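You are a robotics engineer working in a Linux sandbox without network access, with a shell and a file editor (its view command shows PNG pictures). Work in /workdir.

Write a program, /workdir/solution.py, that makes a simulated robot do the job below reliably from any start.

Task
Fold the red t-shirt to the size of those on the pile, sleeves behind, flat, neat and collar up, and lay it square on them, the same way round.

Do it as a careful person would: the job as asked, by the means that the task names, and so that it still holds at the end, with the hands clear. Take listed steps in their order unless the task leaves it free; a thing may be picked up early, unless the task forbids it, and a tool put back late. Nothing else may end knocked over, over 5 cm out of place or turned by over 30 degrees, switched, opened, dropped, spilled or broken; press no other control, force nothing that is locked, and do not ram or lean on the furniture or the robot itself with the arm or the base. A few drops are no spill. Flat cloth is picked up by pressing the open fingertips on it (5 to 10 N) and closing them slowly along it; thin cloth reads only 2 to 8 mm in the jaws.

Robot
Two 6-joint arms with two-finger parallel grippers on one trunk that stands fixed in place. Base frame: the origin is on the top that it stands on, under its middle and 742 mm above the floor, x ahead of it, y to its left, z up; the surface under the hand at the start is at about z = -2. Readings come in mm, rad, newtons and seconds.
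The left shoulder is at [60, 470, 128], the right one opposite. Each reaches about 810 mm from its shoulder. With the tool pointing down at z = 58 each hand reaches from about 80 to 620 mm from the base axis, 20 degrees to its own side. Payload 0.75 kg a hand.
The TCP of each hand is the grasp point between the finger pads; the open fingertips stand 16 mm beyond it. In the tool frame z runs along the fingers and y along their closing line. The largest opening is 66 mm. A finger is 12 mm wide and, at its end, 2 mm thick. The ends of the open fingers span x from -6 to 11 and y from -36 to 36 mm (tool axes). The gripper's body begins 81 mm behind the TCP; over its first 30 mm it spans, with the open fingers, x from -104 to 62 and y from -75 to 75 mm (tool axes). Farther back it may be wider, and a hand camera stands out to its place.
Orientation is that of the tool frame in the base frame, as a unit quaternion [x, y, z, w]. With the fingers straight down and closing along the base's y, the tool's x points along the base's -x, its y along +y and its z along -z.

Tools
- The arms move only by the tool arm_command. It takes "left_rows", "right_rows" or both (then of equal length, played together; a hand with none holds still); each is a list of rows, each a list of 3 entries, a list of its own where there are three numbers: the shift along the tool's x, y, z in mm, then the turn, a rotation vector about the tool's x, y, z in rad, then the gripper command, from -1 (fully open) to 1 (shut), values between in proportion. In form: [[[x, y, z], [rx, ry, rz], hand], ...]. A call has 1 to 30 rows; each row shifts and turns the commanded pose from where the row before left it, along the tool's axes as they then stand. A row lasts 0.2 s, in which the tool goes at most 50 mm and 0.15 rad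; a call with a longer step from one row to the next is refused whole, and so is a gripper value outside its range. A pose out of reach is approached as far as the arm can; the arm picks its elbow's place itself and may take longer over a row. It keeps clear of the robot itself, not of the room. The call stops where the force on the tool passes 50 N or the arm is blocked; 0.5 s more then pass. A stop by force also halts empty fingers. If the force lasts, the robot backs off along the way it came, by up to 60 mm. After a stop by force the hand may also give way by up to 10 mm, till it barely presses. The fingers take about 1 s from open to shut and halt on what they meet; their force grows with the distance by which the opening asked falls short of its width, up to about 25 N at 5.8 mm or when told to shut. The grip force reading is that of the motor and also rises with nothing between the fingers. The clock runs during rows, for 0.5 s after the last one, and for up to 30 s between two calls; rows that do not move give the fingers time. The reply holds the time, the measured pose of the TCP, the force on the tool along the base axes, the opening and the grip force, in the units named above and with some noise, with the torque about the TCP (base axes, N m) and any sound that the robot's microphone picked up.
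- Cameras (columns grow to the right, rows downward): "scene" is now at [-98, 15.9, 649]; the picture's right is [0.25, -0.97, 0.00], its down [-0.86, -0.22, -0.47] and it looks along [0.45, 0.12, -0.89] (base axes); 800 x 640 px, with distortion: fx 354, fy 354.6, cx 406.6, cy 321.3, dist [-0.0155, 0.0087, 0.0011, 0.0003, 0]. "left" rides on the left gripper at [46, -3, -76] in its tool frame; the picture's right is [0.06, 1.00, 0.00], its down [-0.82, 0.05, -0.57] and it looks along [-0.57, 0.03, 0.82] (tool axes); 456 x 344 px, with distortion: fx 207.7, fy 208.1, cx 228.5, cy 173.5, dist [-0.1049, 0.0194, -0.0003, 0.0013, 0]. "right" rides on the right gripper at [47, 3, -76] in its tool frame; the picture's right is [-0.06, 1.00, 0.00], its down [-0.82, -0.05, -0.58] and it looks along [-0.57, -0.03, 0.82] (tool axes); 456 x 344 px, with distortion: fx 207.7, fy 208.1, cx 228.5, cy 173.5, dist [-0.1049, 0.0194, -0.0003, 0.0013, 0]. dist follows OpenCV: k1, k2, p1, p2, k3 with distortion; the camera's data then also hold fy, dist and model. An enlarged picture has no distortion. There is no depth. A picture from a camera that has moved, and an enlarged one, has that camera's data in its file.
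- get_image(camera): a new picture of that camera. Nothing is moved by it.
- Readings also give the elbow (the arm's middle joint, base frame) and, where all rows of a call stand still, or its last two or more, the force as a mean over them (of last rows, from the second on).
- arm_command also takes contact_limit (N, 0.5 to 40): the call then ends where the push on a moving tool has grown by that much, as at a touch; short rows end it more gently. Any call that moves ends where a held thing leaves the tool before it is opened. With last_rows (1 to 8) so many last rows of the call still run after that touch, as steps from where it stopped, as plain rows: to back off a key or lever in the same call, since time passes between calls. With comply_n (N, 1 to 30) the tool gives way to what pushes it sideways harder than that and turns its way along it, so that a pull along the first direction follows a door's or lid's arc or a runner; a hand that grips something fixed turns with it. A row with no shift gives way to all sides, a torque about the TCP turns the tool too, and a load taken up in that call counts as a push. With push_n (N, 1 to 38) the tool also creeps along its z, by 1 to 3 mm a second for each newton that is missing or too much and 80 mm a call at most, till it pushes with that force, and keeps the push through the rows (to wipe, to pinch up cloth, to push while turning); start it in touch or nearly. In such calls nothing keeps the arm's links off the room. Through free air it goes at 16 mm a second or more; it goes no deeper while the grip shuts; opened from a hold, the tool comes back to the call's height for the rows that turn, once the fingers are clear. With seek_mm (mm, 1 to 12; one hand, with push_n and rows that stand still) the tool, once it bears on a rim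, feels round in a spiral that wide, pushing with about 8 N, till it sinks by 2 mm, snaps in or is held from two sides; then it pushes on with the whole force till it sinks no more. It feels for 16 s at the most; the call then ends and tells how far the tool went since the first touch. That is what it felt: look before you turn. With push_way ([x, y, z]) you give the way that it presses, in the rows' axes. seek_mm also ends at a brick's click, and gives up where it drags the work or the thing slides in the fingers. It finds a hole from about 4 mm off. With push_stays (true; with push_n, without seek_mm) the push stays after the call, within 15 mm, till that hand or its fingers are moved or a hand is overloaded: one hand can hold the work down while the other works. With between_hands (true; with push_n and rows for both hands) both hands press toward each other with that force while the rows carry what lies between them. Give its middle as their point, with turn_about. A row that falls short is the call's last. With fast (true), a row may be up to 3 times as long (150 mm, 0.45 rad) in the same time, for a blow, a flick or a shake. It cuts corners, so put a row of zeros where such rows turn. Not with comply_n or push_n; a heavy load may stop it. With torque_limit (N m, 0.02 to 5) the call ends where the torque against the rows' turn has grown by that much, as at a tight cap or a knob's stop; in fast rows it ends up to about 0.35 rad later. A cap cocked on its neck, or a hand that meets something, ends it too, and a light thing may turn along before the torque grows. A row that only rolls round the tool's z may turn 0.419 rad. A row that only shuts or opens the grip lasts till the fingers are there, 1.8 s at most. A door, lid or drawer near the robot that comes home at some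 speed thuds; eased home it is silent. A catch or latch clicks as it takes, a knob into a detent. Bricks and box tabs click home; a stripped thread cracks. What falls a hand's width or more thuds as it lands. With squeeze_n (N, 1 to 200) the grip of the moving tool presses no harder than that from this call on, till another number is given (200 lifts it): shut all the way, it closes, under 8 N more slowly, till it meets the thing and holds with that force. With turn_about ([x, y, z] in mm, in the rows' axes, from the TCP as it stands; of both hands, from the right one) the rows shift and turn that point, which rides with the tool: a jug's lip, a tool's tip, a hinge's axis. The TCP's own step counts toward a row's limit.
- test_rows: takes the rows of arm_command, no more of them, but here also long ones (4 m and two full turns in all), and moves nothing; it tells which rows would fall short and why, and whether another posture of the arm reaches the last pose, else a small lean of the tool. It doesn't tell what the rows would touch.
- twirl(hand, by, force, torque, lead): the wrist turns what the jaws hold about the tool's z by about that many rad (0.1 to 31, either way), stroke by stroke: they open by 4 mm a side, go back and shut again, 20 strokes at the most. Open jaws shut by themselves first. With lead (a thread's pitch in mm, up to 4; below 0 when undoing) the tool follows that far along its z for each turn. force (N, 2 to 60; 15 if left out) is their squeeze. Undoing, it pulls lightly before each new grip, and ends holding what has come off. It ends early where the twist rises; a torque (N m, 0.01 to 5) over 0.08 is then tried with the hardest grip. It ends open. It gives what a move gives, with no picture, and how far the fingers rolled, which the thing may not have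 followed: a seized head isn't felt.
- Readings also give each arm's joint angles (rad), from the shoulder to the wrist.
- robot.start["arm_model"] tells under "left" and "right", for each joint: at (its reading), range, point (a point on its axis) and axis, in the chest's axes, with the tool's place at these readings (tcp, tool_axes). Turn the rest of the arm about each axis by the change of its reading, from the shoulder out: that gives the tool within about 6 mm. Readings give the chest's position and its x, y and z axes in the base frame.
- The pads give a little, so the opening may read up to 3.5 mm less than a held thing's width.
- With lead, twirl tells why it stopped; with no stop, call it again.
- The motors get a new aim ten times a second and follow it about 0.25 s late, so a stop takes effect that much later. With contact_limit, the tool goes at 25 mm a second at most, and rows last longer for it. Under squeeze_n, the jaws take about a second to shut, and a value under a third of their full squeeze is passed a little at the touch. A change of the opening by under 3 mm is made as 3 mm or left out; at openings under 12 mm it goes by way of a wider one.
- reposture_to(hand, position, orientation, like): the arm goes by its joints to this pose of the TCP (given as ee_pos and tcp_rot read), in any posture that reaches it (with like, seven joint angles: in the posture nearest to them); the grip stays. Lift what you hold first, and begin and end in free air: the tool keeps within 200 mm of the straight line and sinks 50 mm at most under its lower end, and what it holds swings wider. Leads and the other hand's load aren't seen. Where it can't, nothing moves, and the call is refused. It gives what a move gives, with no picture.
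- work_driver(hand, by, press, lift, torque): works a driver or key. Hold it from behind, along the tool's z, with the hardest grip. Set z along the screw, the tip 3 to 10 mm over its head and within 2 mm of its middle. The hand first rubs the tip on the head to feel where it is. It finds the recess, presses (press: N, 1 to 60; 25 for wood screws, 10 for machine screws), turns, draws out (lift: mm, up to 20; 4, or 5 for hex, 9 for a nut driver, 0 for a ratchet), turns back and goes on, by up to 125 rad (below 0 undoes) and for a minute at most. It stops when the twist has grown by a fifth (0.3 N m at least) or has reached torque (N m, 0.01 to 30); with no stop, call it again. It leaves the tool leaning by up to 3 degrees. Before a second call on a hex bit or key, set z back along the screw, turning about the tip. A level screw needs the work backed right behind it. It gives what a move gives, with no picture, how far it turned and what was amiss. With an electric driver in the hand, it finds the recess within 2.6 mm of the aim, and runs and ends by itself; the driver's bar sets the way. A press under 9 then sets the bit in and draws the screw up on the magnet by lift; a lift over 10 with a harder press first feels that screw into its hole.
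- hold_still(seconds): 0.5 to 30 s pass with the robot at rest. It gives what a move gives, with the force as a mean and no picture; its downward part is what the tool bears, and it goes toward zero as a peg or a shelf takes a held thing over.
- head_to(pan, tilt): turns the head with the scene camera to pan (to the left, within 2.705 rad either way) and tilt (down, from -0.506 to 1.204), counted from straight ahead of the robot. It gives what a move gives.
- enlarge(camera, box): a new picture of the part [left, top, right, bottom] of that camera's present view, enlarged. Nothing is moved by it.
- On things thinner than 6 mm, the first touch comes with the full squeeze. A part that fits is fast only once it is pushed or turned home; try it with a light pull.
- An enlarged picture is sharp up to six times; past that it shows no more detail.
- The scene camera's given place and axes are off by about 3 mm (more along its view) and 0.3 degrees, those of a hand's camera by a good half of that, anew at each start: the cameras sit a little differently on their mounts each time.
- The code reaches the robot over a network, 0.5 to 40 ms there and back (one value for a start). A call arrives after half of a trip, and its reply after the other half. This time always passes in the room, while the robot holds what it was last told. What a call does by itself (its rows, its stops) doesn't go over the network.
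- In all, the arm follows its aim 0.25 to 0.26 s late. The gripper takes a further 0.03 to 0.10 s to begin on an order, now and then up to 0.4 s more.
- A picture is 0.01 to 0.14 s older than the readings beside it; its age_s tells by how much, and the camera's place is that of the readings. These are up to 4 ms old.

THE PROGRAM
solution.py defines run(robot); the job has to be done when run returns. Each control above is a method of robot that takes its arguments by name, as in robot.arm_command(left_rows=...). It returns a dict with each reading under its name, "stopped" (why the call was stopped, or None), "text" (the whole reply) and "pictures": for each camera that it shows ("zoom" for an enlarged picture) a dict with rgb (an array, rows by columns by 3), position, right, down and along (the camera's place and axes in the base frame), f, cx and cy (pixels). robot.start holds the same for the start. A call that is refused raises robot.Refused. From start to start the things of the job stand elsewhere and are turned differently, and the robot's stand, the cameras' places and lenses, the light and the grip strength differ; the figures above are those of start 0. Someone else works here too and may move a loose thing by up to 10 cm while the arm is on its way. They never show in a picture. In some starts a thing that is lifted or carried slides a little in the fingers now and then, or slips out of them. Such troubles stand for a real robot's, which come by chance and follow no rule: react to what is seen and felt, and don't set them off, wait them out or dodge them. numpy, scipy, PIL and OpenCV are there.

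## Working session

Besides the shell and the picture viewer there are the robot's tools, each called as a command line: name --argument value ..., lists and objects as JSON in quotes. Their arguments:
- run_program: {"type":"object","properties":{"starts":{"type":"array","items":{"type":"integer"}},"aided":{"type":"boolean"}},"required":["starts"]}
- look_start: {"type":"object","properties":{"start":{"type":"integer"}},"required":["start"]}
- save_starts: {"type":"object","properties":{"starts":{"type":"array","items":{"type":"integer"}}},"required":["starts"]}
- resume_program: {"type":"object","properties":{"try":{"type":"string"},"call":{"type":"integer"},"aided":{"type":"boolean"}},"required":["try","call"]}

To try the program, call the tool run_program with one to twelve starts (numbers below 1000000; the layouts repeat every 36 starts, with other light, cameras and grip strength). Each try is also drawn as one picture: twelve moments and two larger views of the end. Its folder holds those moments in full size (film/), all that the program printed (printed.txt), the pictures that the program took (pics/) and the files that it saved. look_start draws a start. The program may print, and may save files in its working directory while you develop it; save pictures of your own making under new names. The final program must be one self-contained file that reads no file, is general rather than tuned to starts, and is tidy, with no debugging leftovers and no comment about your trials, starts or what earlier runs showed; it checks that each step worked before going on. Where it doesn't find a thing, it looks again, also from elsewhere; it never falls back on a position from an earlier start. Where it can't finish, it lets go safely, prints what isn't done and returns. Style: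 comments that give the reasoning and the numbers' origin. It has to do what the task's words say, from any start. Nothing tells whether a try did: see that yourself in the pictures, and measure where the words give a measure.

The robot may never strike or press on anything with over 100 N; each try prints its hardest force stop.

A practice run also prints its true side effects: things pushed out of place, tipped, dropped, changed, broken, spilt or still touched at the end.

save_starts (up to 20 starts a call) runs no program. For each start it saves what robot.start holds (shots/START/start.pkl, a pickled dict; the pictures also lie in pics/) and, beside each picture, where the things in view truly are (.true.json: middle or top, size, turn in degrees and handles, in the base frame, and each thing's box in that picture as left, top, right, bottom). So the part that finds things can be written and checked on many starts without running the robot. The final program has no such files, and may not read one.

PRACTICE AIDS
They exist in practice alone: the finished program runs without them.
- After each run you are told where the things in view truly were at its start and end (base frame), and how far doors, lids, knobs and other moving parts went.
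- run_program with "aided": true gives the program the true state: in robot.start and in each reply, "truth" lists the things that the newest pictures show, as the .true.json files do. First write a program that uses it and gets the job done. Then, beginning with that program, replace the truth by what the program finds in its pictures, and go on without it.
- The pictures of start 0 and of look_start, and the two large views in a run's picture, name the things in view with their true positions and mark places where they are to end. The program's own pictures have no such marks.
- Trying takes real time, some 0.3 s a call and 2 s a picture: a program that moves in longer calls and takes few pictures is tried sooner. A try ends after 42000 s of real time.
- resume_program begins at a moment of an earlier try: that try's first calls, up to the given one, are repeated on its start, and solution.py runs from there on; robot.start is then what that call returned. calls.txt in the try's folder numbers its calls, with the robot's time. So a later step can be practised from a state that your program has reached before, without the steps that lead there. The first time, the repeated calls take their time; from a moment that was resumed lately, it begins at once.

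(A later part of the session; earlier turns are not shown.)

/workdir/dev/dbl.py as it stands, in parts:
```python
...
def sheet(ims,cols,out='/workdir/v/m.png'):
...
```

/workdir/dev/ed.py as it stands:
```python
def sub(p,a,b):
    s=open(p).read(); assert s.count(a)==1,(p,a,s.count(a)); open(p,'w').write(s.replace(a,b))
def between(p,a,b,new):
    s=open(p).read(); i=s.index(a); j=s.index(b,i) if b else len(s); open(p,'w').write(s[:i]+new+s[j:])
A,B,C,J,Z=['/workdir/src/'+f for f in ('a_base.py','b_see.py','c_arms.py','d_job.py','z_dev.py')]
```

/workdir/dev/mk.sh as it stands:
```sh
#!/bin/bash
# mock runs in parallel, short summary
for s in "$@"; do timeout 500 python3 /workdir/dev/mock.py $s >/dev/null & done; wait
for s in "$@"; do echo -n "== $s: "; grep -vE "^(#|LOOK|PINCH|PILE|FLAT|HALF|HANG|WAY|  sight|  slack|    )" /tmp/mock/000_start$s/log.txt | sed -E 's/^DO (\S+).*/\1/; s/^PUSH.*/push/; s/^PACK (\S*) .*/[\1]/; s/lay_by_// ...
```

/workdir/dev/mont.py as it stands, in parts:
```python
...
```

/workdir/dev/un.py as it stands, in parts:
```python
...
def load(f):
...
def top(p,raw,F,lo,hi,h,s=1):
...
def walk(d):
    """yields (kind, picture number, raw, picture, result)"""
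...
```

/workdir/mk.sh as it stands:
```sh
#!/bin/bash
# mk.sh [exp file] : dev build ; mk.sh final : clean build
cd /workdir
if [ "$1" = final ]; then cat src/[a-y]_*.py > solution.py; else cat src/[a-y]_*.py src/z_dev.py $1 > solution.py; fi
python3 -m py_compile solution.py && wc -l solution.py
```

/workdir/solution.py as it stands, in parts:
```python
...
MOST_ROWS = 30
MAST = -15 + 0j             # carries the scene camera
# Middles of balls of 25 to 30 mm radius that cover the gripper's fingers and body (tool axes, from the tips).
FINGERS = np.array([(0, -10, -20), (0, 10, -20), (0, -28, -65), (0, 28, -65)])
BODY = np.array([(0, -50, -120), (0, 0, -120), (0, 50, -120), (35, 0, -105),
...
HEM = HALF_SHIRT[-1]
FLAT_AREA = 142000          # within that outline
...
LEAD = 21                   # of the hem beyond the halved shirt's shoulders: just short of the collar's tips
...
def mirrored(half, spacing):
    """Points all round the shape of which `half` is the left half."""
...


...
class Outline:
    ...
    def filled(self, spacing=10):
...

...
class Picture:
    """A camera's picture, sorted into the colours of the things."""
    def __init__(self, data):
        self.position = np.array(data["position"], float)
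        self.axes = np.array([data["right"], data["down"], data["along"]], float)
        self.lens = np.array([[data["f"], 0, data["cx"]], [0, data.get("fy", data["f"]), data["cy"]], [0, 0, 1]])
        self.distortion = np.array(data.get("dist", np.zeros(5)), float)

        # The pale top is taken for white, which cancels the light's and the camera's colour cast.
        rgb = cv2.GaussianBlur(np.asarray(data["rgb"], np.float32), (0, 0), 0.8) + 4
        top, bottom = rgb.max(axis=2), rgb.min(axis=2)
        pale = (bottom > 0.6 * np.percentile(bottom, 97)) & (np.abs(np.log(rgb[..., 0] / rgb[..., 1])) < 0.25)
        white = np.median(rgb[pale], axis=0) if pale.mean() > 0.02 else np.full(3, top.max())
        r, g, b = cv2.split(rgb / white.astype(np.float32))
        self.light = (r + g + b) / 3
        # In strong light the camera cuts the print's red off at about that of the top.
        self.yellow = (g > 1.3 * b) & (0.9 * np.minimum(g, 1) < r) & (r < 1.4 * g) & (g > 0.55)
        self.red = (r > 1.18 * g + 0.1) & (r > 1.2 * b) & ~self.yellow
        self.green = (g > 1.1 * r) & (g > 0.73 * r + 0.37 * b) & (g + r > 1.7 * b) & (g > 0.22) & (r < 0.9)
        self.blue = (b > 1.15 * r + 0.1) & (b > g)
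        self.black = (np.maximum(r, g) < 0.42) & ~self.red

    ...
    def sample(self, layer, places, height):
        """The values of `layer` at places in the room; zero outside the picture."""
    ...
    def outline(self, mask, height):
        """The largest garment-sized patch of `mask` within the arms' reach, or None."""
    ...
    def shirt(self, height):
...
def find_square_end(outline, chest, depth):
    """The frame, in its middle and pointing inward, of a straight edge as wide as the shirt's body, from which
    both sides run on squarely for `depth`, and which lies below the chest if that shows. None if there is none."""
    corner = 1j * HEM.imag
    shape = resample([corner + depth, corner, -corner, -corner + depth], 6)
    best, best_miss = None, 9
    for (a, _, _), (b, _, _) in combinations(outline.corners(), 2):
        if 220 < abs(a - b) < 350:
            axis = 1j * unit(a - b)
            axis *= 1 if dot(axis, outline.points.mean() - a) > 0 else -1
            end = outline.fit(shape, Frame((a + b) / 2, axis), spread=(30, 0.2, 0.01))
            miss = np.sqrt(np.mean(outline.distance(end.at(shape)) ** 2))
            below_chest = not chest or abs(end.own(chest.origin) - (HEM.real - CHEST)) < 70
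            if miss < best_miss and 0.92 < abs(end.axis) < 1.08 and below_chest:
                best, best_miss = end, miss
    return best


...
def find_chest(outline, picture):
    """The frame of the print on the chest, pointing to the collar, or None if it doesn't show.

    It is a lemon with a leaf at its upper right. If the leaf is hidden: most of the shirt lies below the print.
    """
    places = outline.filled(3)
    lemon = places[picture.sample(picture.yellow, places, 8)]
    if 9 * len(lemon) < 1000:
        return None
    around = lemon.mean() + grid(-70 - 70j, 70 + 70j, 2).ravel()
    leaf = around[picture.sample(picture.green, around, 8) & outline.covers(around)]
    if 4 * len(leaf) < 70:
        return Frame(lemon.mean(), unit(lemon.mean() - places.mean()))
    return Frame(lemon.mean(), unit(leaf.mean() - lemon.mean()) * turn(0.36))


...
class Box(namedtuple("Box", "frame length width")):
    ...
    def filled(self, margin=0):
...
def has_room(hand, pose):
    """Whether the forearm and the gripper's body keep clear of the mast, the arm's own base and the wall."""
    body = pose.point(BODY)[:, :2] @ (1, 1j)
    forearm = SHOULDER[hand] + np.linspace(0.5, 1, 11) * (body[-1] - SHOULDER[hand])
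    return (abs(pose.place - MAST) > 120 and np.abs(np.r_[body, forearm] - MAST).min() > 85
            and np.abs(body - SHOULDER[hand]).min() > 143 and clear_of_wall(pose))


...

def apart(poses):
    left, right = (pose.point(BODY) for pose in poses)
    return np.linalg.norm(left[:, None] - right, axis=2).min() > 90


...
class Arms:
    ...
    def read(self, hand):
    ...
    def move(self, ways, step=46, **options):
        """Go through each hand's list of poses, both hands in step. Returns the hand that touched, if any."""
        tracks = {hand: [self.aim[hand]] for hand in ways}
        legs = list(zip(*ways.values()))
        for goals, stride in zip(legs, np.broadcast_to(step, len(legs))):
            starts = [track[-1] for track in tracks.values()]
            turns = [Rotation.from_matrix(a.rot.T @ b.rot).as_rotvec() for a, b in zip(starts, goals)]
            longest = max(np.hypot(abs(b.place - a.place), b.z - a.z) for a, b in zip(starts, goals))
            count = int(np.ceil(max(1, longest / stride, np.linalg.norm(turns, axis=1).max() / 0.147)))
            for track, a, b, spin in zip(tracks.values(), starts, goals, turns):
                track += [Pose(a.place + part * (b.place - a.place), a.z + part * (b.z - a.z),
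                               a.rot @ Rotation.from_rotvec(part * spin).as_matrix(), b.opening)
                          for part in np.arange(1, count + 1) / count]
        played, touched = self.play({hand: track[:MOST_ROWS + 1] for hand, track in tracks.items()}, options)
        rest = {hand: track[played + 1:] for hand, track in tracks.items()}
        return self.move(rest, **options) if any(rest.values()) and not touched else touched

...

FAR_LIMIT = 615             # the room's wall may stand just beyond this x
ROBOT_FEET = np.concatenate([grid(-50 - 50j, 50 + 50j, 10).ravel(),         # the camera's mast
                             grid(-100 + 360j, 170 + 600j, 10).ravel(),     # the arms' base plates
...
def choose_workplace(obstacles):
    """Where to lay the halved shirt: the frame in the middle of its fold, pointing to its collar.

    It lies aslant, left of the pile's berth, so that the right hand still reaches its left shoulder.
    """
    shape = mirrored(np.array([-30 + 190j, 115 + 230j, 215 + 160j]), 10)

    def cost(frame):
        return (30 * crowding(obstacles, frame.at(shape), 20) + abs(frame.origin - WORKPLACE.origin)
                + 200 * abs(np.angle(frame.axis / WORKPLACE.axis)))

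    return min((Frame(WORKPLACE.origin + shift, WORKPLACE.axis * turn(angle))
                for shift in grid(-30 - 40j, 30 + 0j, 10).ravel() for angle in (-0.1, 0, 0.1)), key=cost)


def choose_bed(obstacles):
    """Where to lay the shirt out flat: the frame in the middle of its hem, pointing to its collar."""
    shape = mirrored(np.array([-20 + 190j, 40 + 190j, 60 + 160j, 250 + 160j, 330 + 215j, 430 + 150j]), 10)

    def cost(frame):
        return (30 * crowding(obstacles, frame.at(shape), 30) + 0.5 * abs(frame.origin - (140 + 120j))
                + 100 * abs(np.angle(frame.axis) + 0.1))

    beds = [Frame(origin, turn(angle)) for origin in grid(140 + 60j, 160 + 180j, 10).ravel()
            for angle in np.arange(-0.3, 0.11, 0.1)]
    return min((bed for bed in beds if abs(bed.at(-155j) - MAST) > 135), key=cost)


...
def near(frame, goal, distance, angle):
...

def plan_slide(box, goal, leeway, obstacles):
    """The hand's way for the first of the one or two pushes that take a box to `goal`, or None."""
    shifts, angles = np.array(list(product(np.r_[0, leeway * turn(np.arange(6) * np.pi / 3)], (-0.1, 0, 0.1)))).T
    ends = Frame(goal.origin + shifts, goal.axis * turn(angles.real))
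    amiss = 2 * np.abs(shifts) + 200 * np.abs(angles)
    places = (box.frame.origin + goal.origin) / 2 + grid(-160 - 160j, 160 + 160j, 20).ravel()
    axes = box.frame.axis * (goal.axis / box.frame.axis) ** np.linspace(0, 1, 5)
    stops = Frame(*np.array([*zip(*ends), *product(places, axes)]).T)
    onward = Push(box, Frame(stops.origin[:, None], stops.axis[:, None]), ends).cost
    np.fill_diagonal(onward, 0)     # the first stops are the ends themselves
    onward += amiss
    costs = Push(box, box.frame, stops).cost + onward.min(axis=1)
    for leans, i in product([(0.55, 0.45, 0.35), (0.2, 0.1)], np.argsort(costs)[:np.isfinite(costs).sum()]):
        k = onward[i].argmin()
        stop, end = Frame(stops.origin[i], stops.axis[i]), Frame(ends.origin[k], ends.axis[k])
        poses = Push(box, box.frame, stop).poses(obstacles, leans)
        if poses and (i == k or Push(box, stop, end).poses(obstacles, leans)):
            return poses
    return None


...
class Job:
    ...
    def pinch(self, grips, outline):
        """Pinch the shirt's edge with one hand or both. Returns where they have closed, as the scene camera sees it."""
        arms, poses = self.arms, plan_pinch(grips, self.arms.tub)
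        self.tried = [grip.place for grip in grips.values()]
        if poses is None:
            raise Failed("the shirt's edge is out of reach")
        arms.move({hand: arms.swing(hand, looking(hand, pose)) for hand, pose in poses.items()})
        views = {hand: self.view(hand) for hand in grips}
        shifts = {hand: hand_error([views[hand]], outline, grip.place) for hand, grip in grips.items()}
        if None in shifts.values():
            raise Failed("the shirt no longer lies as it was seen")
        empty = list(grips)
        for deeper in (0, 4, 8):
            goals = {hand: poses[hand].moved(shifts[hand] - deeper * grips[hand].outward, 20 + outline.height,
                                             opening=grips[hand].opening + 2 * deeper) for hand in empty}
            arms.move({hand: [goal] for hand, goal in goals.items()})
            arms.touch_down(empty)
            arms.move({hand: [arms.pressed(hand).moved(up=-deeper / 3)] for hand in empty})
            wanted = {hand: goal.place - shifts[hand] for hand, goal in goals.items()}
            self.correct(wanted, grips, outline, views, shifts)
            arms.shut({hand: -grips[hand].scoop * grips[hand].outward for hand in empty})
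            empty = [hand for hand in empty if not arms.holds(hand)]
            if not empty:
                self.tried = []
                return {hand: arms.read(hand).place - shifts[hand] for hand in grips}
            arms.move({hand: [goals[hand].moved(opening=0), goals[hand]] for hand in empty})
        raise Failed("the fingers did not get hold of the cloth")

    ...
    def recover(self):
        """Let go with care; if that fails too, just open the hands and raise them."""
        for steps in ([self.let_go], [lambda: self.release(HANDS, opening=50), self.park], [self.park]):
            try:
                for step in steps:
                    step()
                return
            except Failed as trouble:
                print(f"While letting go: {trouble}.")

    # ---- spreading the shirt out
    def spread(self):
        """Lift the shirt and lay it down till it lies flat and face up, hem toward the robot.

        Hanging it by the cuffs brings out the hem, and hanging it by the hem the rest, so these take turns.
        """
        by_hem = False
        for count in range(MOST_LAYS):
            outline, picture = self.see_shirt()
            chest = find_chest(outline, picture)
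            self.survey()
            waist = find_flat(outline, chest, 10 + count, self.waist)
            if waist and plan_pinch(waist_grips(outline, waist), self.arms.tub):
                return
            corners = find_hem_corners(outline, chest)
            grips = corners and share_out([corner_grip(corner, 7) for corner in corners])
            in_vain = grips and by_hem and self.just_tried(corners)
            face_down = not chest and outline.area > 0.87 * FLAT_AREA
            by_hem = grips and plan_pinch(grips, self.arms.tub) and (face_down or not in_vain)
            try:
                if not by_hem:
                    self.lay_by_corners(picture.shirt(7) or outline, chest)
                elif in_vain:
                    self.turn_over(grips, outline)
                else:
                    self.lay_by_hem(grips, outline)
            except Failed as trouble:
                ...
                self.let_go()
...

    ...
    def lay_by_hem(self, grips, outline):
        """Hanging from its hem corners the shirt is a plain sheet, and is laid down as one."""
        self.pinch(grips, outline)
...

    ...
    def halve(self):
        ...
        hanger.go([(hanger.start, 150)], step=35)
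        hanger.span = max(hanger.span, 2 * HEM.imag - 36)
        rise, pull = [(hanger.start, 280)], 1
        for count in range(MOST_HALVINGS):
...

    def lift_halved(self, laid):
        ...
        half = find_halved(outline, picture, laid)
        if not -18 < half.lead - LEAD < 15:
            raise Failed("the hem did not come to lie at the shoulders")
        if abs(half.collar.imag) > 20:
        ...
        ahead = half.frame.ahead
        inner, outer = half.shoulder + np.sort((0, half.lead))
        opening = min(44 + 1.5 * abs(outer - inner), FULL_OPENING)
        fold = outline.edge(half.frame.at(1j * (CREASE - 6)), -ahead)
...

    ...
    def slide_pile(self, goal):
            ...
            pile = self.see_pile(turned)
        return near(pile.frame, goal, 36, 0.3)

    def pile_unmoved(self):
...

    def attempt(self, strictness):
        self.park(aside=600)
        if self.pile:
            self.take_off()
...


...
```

View /workdir/v/m.png

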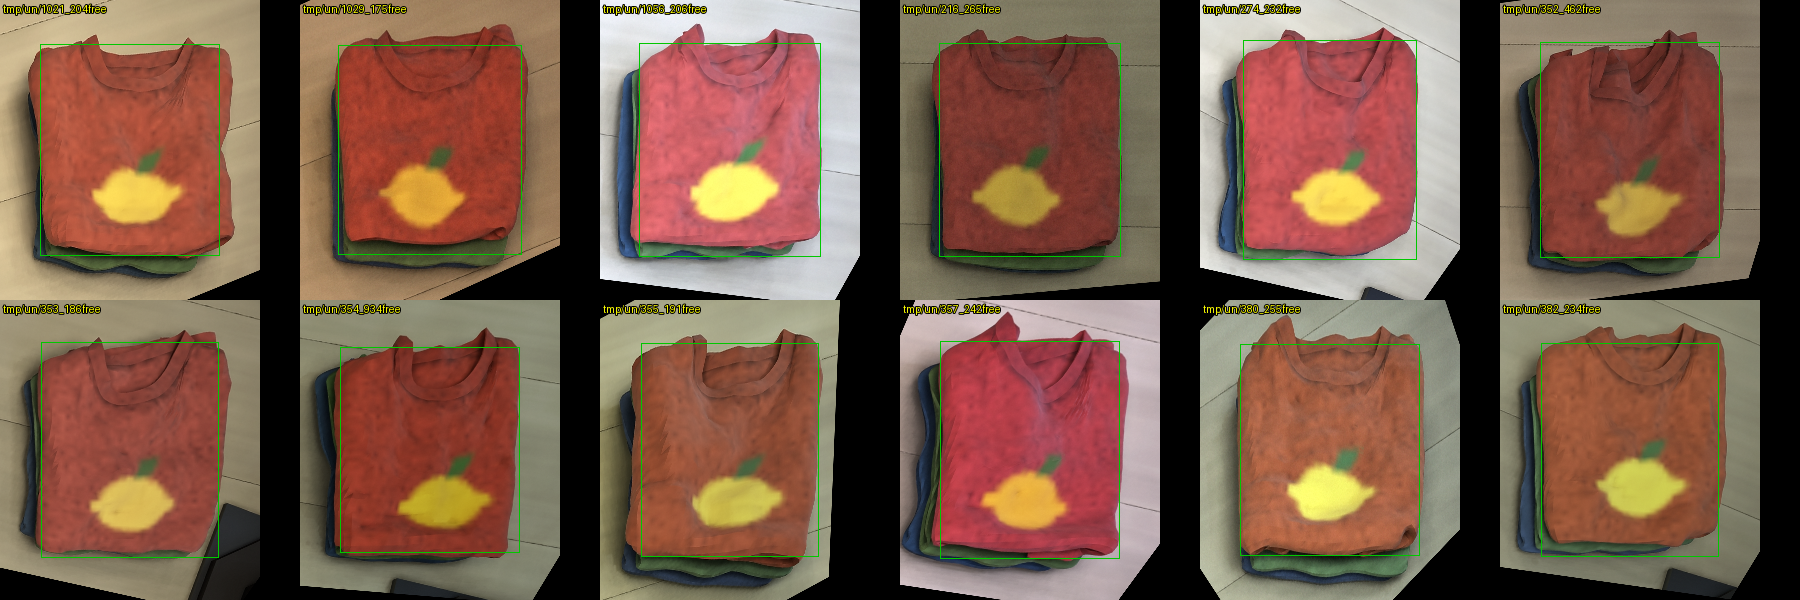

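View /workdir/runs/061_start352/film.png

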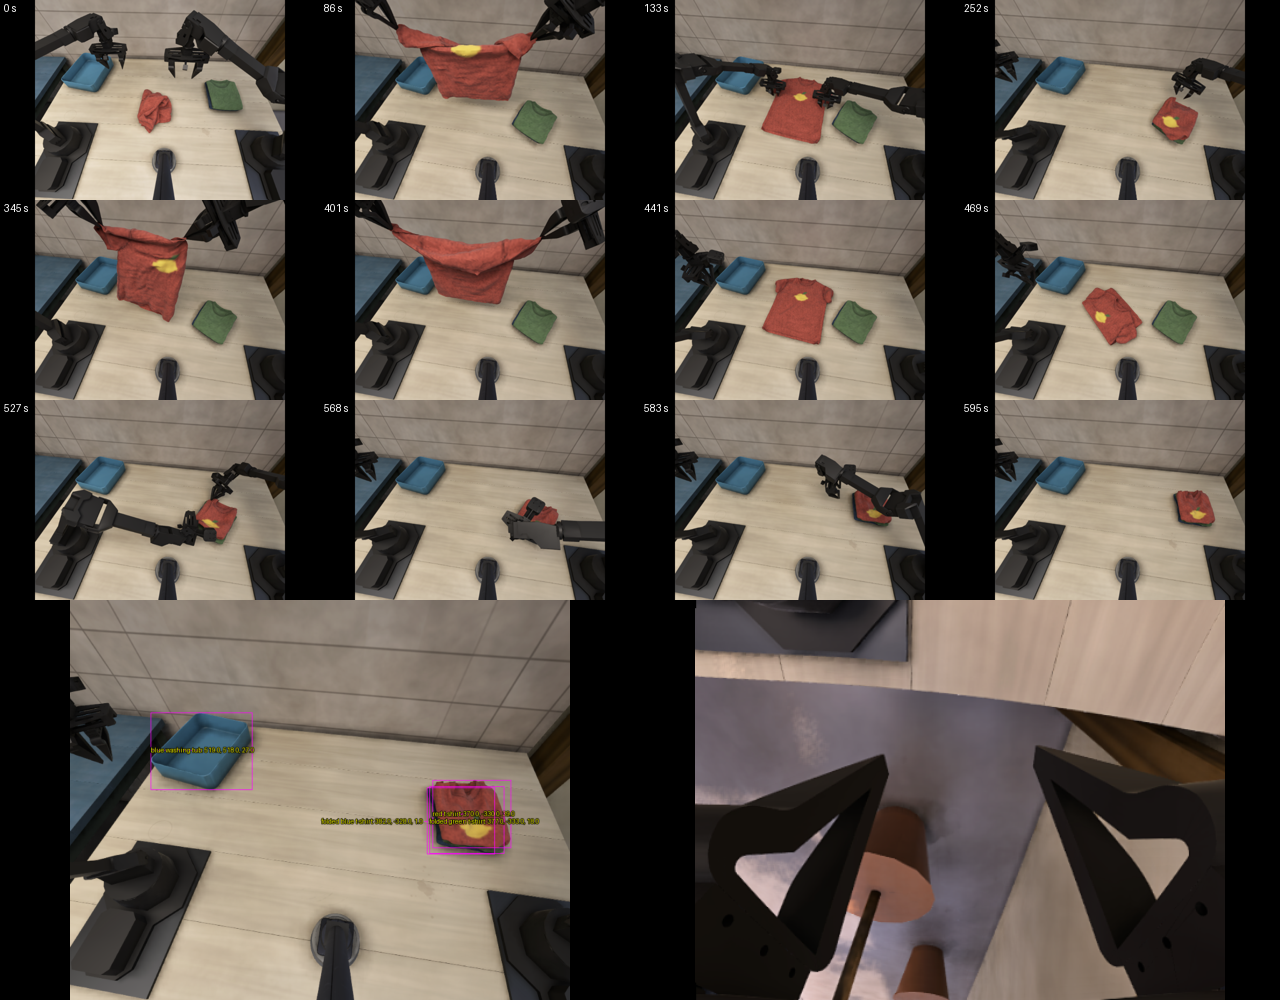

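View /workdir/runs/061_start354/film.png

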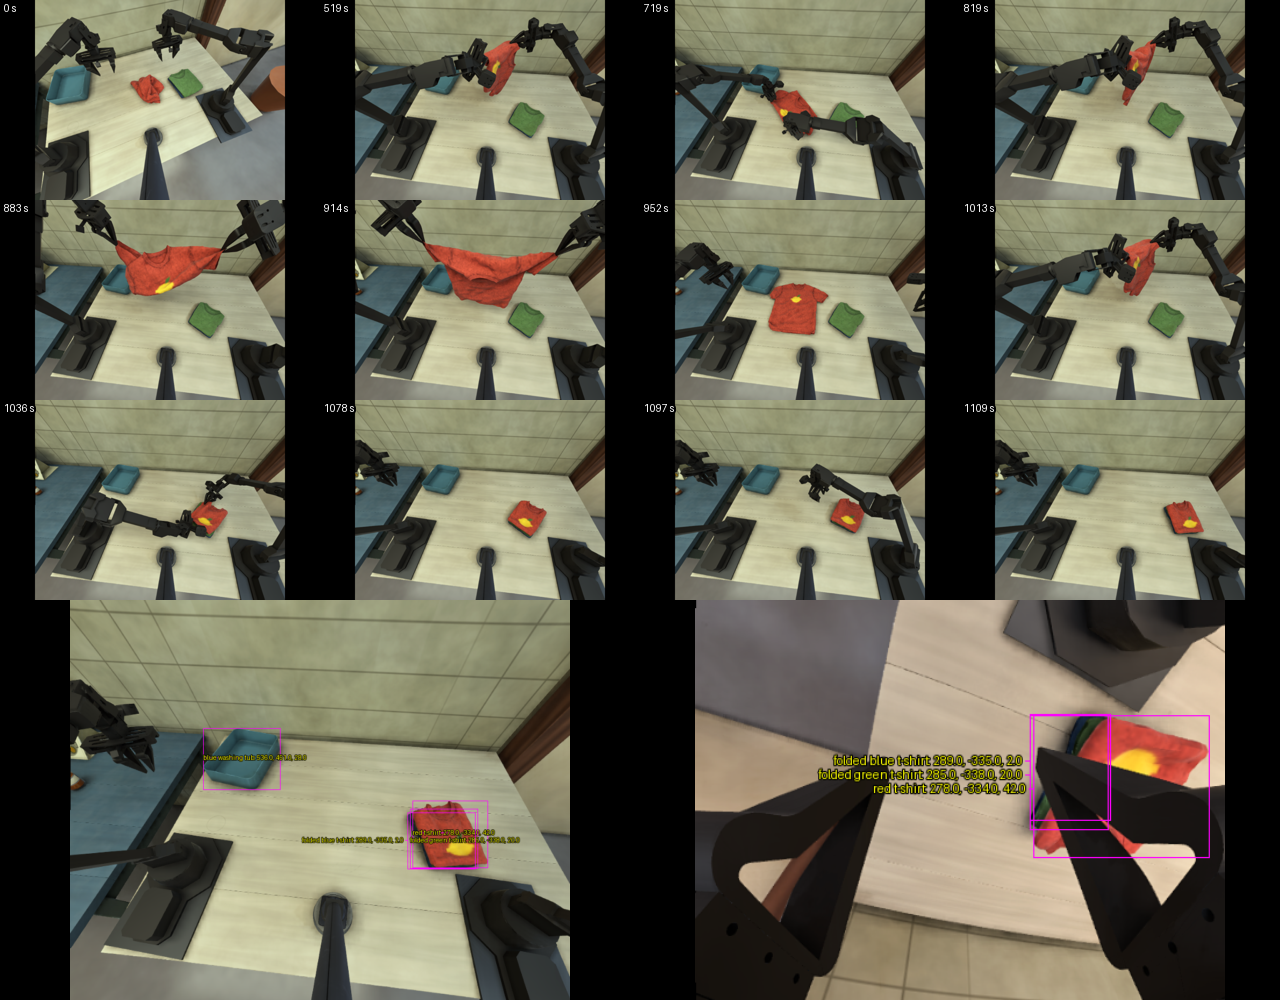

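```bash
cd /workdir && awk '/== 354/,/== 355/' /tmp/un061.txt | grep -v " pile "; ls runs/061_start354/film
```

```text
== 354
161 half (216,0) lead 15
186 held 215x175 col -3 [5, 13, 7, -10, -3, 2, 10, -8] L64 W71 A69 V60
200 held 218x172 col -5 [4, 14, 4, -6, 8, 8, 3, -7] L91 E57
214 held 219x173 col -4 [4, 13, 2, -5, 8, 9, 1, -2] L88
228 held 229x168 col -3 [6, 18, -4, -12, 14, 11, 2, -1] L128 E73
242 held 227x168 col -6 [6, 21, -2, -10, 10, 11, -1, -3] L131 E86 A62 S57
256 held 228x169 col -1 [0, 10, 11, -10, 22, 17, 1, -3] L128 E90 A84
270 held 232x160 col 2 [8, 24, -6, -16, 8, 12, -3, 0] L143 W76 E96 A66 S58
409 half (218,1) lead 16
433 held 224x167 col -3 [13, 22, -5, -16, 12, 7, 8, -10] L132 W105 E86 A74
447 held 229x170 col 0 [12, 18, 4, -12, 10, 12, 5, -6] L120 W72 E72 A67
461 held 223x172 col 2 [11, 20, -7, -8, -6, 4, 5, -5] L95 E79
475 held 232x164 col 1 [5, 18, -5, -9, 3, 20, -5, -9] L151 W72 E79 A66 V62
489 held 231x171 col -1 [5, 16, -1, -6, 3, 21, -1, -6] L147 E82 A72 V62
503 held 227x174 col -4 [5, 15, -1, -3, 1, 20, -1, -5] L138 E79 A76 V61
517 held 222x176 col -1 [7, 14, -1, -1, 2, 14, 3, -7] L112 E57 V70
528 half (209,19) lead -9
532 half (208,19) lead -8
615 half (207,11) lead 34
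639 held 201x182 col -23 [-14, -21, -5, -13, 50, 9, 5, 8] L144 E200 A165 J237 C94
653 held 210x191 col -14 [5, 3, 6, -3, 21, -1, -1, 14] L104 W82 E83 A87 J158 C63
667 held 213x185 col -12 [10, 8, 4, -8, 14, -7, 11, 3] L96 W59 E57 A84 J87
681 held 212x184 col -16 [3, 1, 10, -1, 23, -2, -1, 3] L104 E94 A101 J133 C71
695 held 220x168 col -18 [9, 20, 1, -3, 21, 6, -9, -4] L163 E84 A61 J154 K64 C79
709 held 209x184 col -14 [2, 7, 8, 1, 26, 7, -4, 5] L132 E104 A74 J163 C63
723 held 214x186 col -13 [3, 8, 6, -3, 22, 3, 3, 7] L119 E86 A73 J129 C58
734 half (205,25) lead 41
738 half (204,26) lead 41
839 half (216,5) lead 20
862 held 208x200 col -8 [-11, 7, 4, -13, 16, -5, 30, 27] L91 W135 E120 A83
876 held 208x167 col -12 [-4, 19, 3, -7, 9, -5, -4, -12] L114 W77 E77 A95 J60
890 held 211x164 col -1 [3, 14, 5, -8, 6, 7, -5, -14] L85 W89 E57 B64
904 held 208x166 col -3 [2, 13, -7, -12, 8, 8, -1, -5] L86 W65
912 free 215x176 col -6 [3, 15, -6, -10, 4, 3, -1, 1] L75 E59
914 free 215x176 col -6 [3, 15, -6, -10, 4, 3, -1, 1] L75 E59
923 free 215x177 col -7 [1, 14, -6, -10, 4, 4, 0, 1] L75 E57
932 free 215x183 col -4 [-12, 13, -2, -9, 4, 2, 3, 2] L69 A102 M70
934 free 216x183 col -5 [-12, 13, -2, -8, 5, 3, 3, 2] L71 A103 M68
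== 355
00_0s.png
01_519s.png
02_719s.png
03_819s.png
04_883s.png
05_914s.png
06_952s.png
07_1013s.png
08_1036s.png
09_1078s.png
10_1097s.png
11_1109s.png
```

```bash
cd /workdir; grep -h "^PACK free" runs/04[56]_*/log.txt runs/053_*/log.txt | sed -E 's/.*\| (mean [0-9-]+ top [0-9-]+).*/\1/' | tr '\n' ';' | cut -c1-1500
```

```text
mean 8 top 28;mean 8 top 27;mean 10 top 29;mean 10 top 30;mean 10 top 33;mean 10 top 33;mean 11 top 37;mean 11 top 38;mean 8 top 30;mean 8 top 30;mean 10 top 36;mean 10 top 36;mean 9 top 31;mean 9 top 31;mean 9 top 30;mean 10 top 30;mean 9 top 28;mean 9 top 28;mean 10 top 33;mean 10 top 33;mean 8 top 27;mean 8 top 27;mean 9 top 32;mean 9 top 32;mean 9 top 32;mean 9 top 32;mean 8 top 33;mean 9 top 33;
```

```bash
cd /workdir && cat > /tmp/e6.py <<'EOF'
exec(open('dev/ed.py').read())
sub(J,'''FAR_LIMIT = 615             # the room's wall may stand just beyond this x
''','')
sub(A,'''MAST = -15 + 0j             # carries the scene camera
''','''MAST = -15 + 0j             # carries the scene camera
FAR_LIMIT = 615             # the hands keep short of this x, the end of their upright reach: a wall may stand there
''')
sub(A,'''        # In strong light the camera cuts the print's red off at about that of the top.
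''','''        # Shade leaves the channels' ratios alone. In strong light, though, the camera cuts the print's red off at
        # about that of the top, so that it looks greenish; the leaf and the pile are much darker.
''')
sub(B,'''    best, best_miss = None, 9
''','''    best, best_miss = None, 9       # the most that a flat edge ripples, as a root mean square
''')
sub(B,'''        if 220 < abs(a - b) < 350:
''','''        if 220 < abs(a - b) < 350:      # the hem is 314 long, but its corners may be curled in
''')
sub(B,'''    It is a lemon with a leaf at its upper right. If the leaf is hidden: most of the shirt lies below the print.
''','''    It is a lemon with a leaf 0.36 rad right of its top. If the leaf is hidden: most of the shirt lies below the print.
''')
sub(B,'''    if 9 * len(lemon) < 1000:
''','''    if 9 * len(lemon) < 1000:       # square mm: about a third of it
''')
sub(C,'''    """Whether the forearm and the gripper's body keep clear of the mast, the arm's own base and the wall."""''',
'''    """Whether the forearm and the gripper's body keep clear of the mast, the arm's own base and the wall.
    The limits count from middle to middle, so each takes in both half widths."""''')
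sub(C,'''def apart(poses):
''','''def apart(poses):
    """Whether 30 mm stay free between the balls that cover the two grippers."""
''')
sub(C,'''        """Go through each hand's list of poses, both hands in step. Returns the hand that touched, if any."""''',
'''        """Go through each hand's list of poses, both hands in step. Returns the hand that touched, if any.

        A row may go 50 mm and 0.15 rad. `step` is that of the fingertips; the turn adds up to 2.4 mm at the TCP.
        """''')
sub(J,'''    shape = mirrored(np.array([-30 + 190j, 115 + 230j, 215 + 160j]), 10)
''','''    shape = mirrored(np.array([-30 + 190j, 115 + 230j, 215 + 160j]), 10)        # with the hands at its fold
''')
sub(J,'''    """Where to lay the shirt out flat: the frame in the middle of its hem, pointing to its collar."""
''','''    """Where to lay the shirt out flat: the frame in the middle of its hem, pointing to its collar.

    The hem, with room for the hands, comes as near to the mast as it can, so that the collar stays within reach.
    """
''')
sub(J,'''def plan_slide(box, goal, leeway, obstacles):
    """The hand's way for the first of the one or two pushes that take a box to `goal`, or None."""''',
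'''def plan_slide(box, goal, leeway, obstacles):
    """The hand's way for the first of the one or two pushes that take a box to `goal`, or None.

    Costs count in mm of the hand's travel; each push, a slanting one and a missed goal add to that.
    """''')
sub(J,'''        for deeper in (0, 4, 8):
''','''        for deeper in (0, 4, 8):        # a hand that comes up empty tries a wider and firmer bite
''')
sub(J,'''            face_down = not chest and outline.area > 0.87 * FLAT_AREA
''','''            face_down = not chest and outline.area > 0.87 * FLAT_AREA       # too open for a fold to hide the print
''')
sub(J,'''        """Hanging from its hem corners the shirt is a plain sheet, and is laid down as one."""''',
'''        """Hanging from its hem corners the shirt is a plain sheet. It is laid down as one: the collar touches down
        a shirt's length ahead, and the hands come back as fast as they sink."""''')
sub(J,'''        hanger.span = max(hanger.span, 2 * HEM.imag - 36)
''','''        hanger.span = max(hanger.span, 2 * HEM.imag - 36)       # the body's width, less both bites
''')
sub(J,'''        if not -18 < half.lead - LEAD < 15:
''','''        if not -18 < half.lead - LEAD < 15:     # shorter, the pinch would miss the hem; longer, it would stick out
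''')
sub(J,'''        inner, outer = half.shoulder + np.sort((0, half.lead))
''','''        # The right hand's fingers straddle both the shoulder's edge and the hem that shows from under it.
        inner, outer = half.shoulder + np.sort((0, half.lead))
''')
sub(J,'''        return near(pile.frame, goal, 36, 0.3)
''','''        return near(pile.frame, goal, 36, 0.3)      # well within the 50 mm and 0.52 rad that count as in place
''')
sub(J,'''    def attempt(self, strictness):
''','''    def attempt(self, strictness):
        """Fold and stack the shirt, however it lies. Its faults may reach `strictness` times what is allowed."""
''')
sub(J,'''        except Failed as trouble:
            job.recover()
''','''        except (Failed, robot.Refused, ValueError, IndexError) as trouble:      # the last two: a shape past measuring
            job.recover()
''')
EOF
python3 /tmp/e6.py && ./mk.sh final && awk 'length>120' solution.py; python3 - <<'EOF'
import ast,difflib
def norm(f):
    t=ast.parse(open(f).read())
    for n in ast.walk(t):
        if isinstance(n,(ast.FunctionDef,ast.ClassDef,ast.Module)) and ast.get_docstring(n) and len(n.body)>1: n.body=n.body[1:]
    return ast.unparse(t).split('\n')
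print('\n'.join(l for l in difflib.unified_diff(norm('/workdir/sol_061.py'),norm('/workdir/solution.py'),n=0,lineterm='')))
EOF
python3 - <<'EOF'
exec(open('/workdir/dev/dbl.py').read())
p=Picture(load('/workdir/runs/060_start339/pics/1042_zoom.png')); o=p.shirt(3); pl=o.filled(3); print('lemon area',9*p.sample(p.yellow,pl,8).sum())
EOF
python3 dev/mont.py 6 300 $(for s in 340 341 342 343 344 345 346 348 349 350 351; do ls /tmp/un/${s}_*free.png | tail -1; done)
```

```text
1641 solution.py
--- 
+++ 
@@ -19,0 +20 @@
+FAR_LIMIT = 615
@@ -633 +633,0 @@
-FAR_LIMIT = 615
@@ -1241 +1241 @@
-        except Failed as trouble:
+        except (Failed, robot.Refused, ValueError, IndexError) as trouble:
lemon area 3231
11
```

View /workdir/v/m.png

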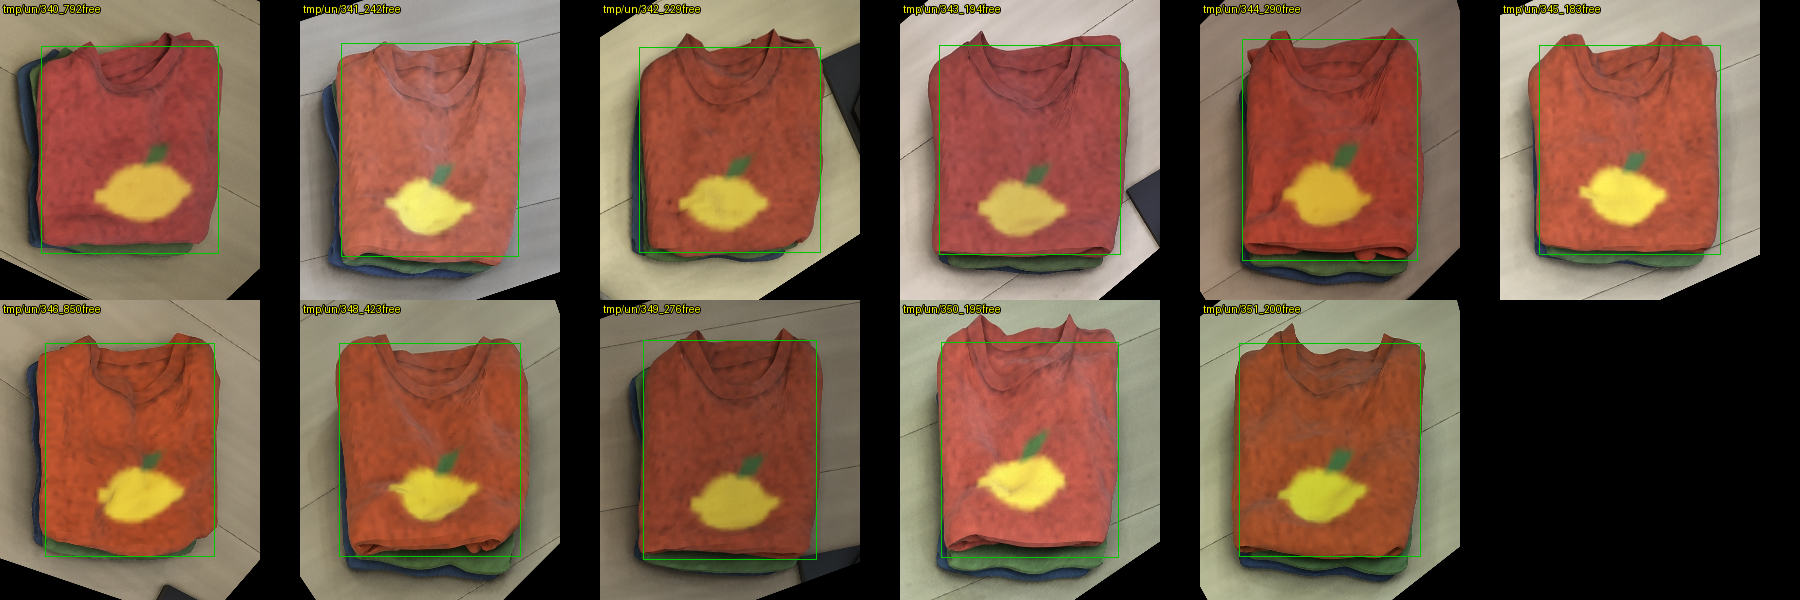

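```bash
cd /workdir && rm -rf src_v062 && cp -r src src_v062 && cp solution.py sol_062.py
```

```text
(no output)
```

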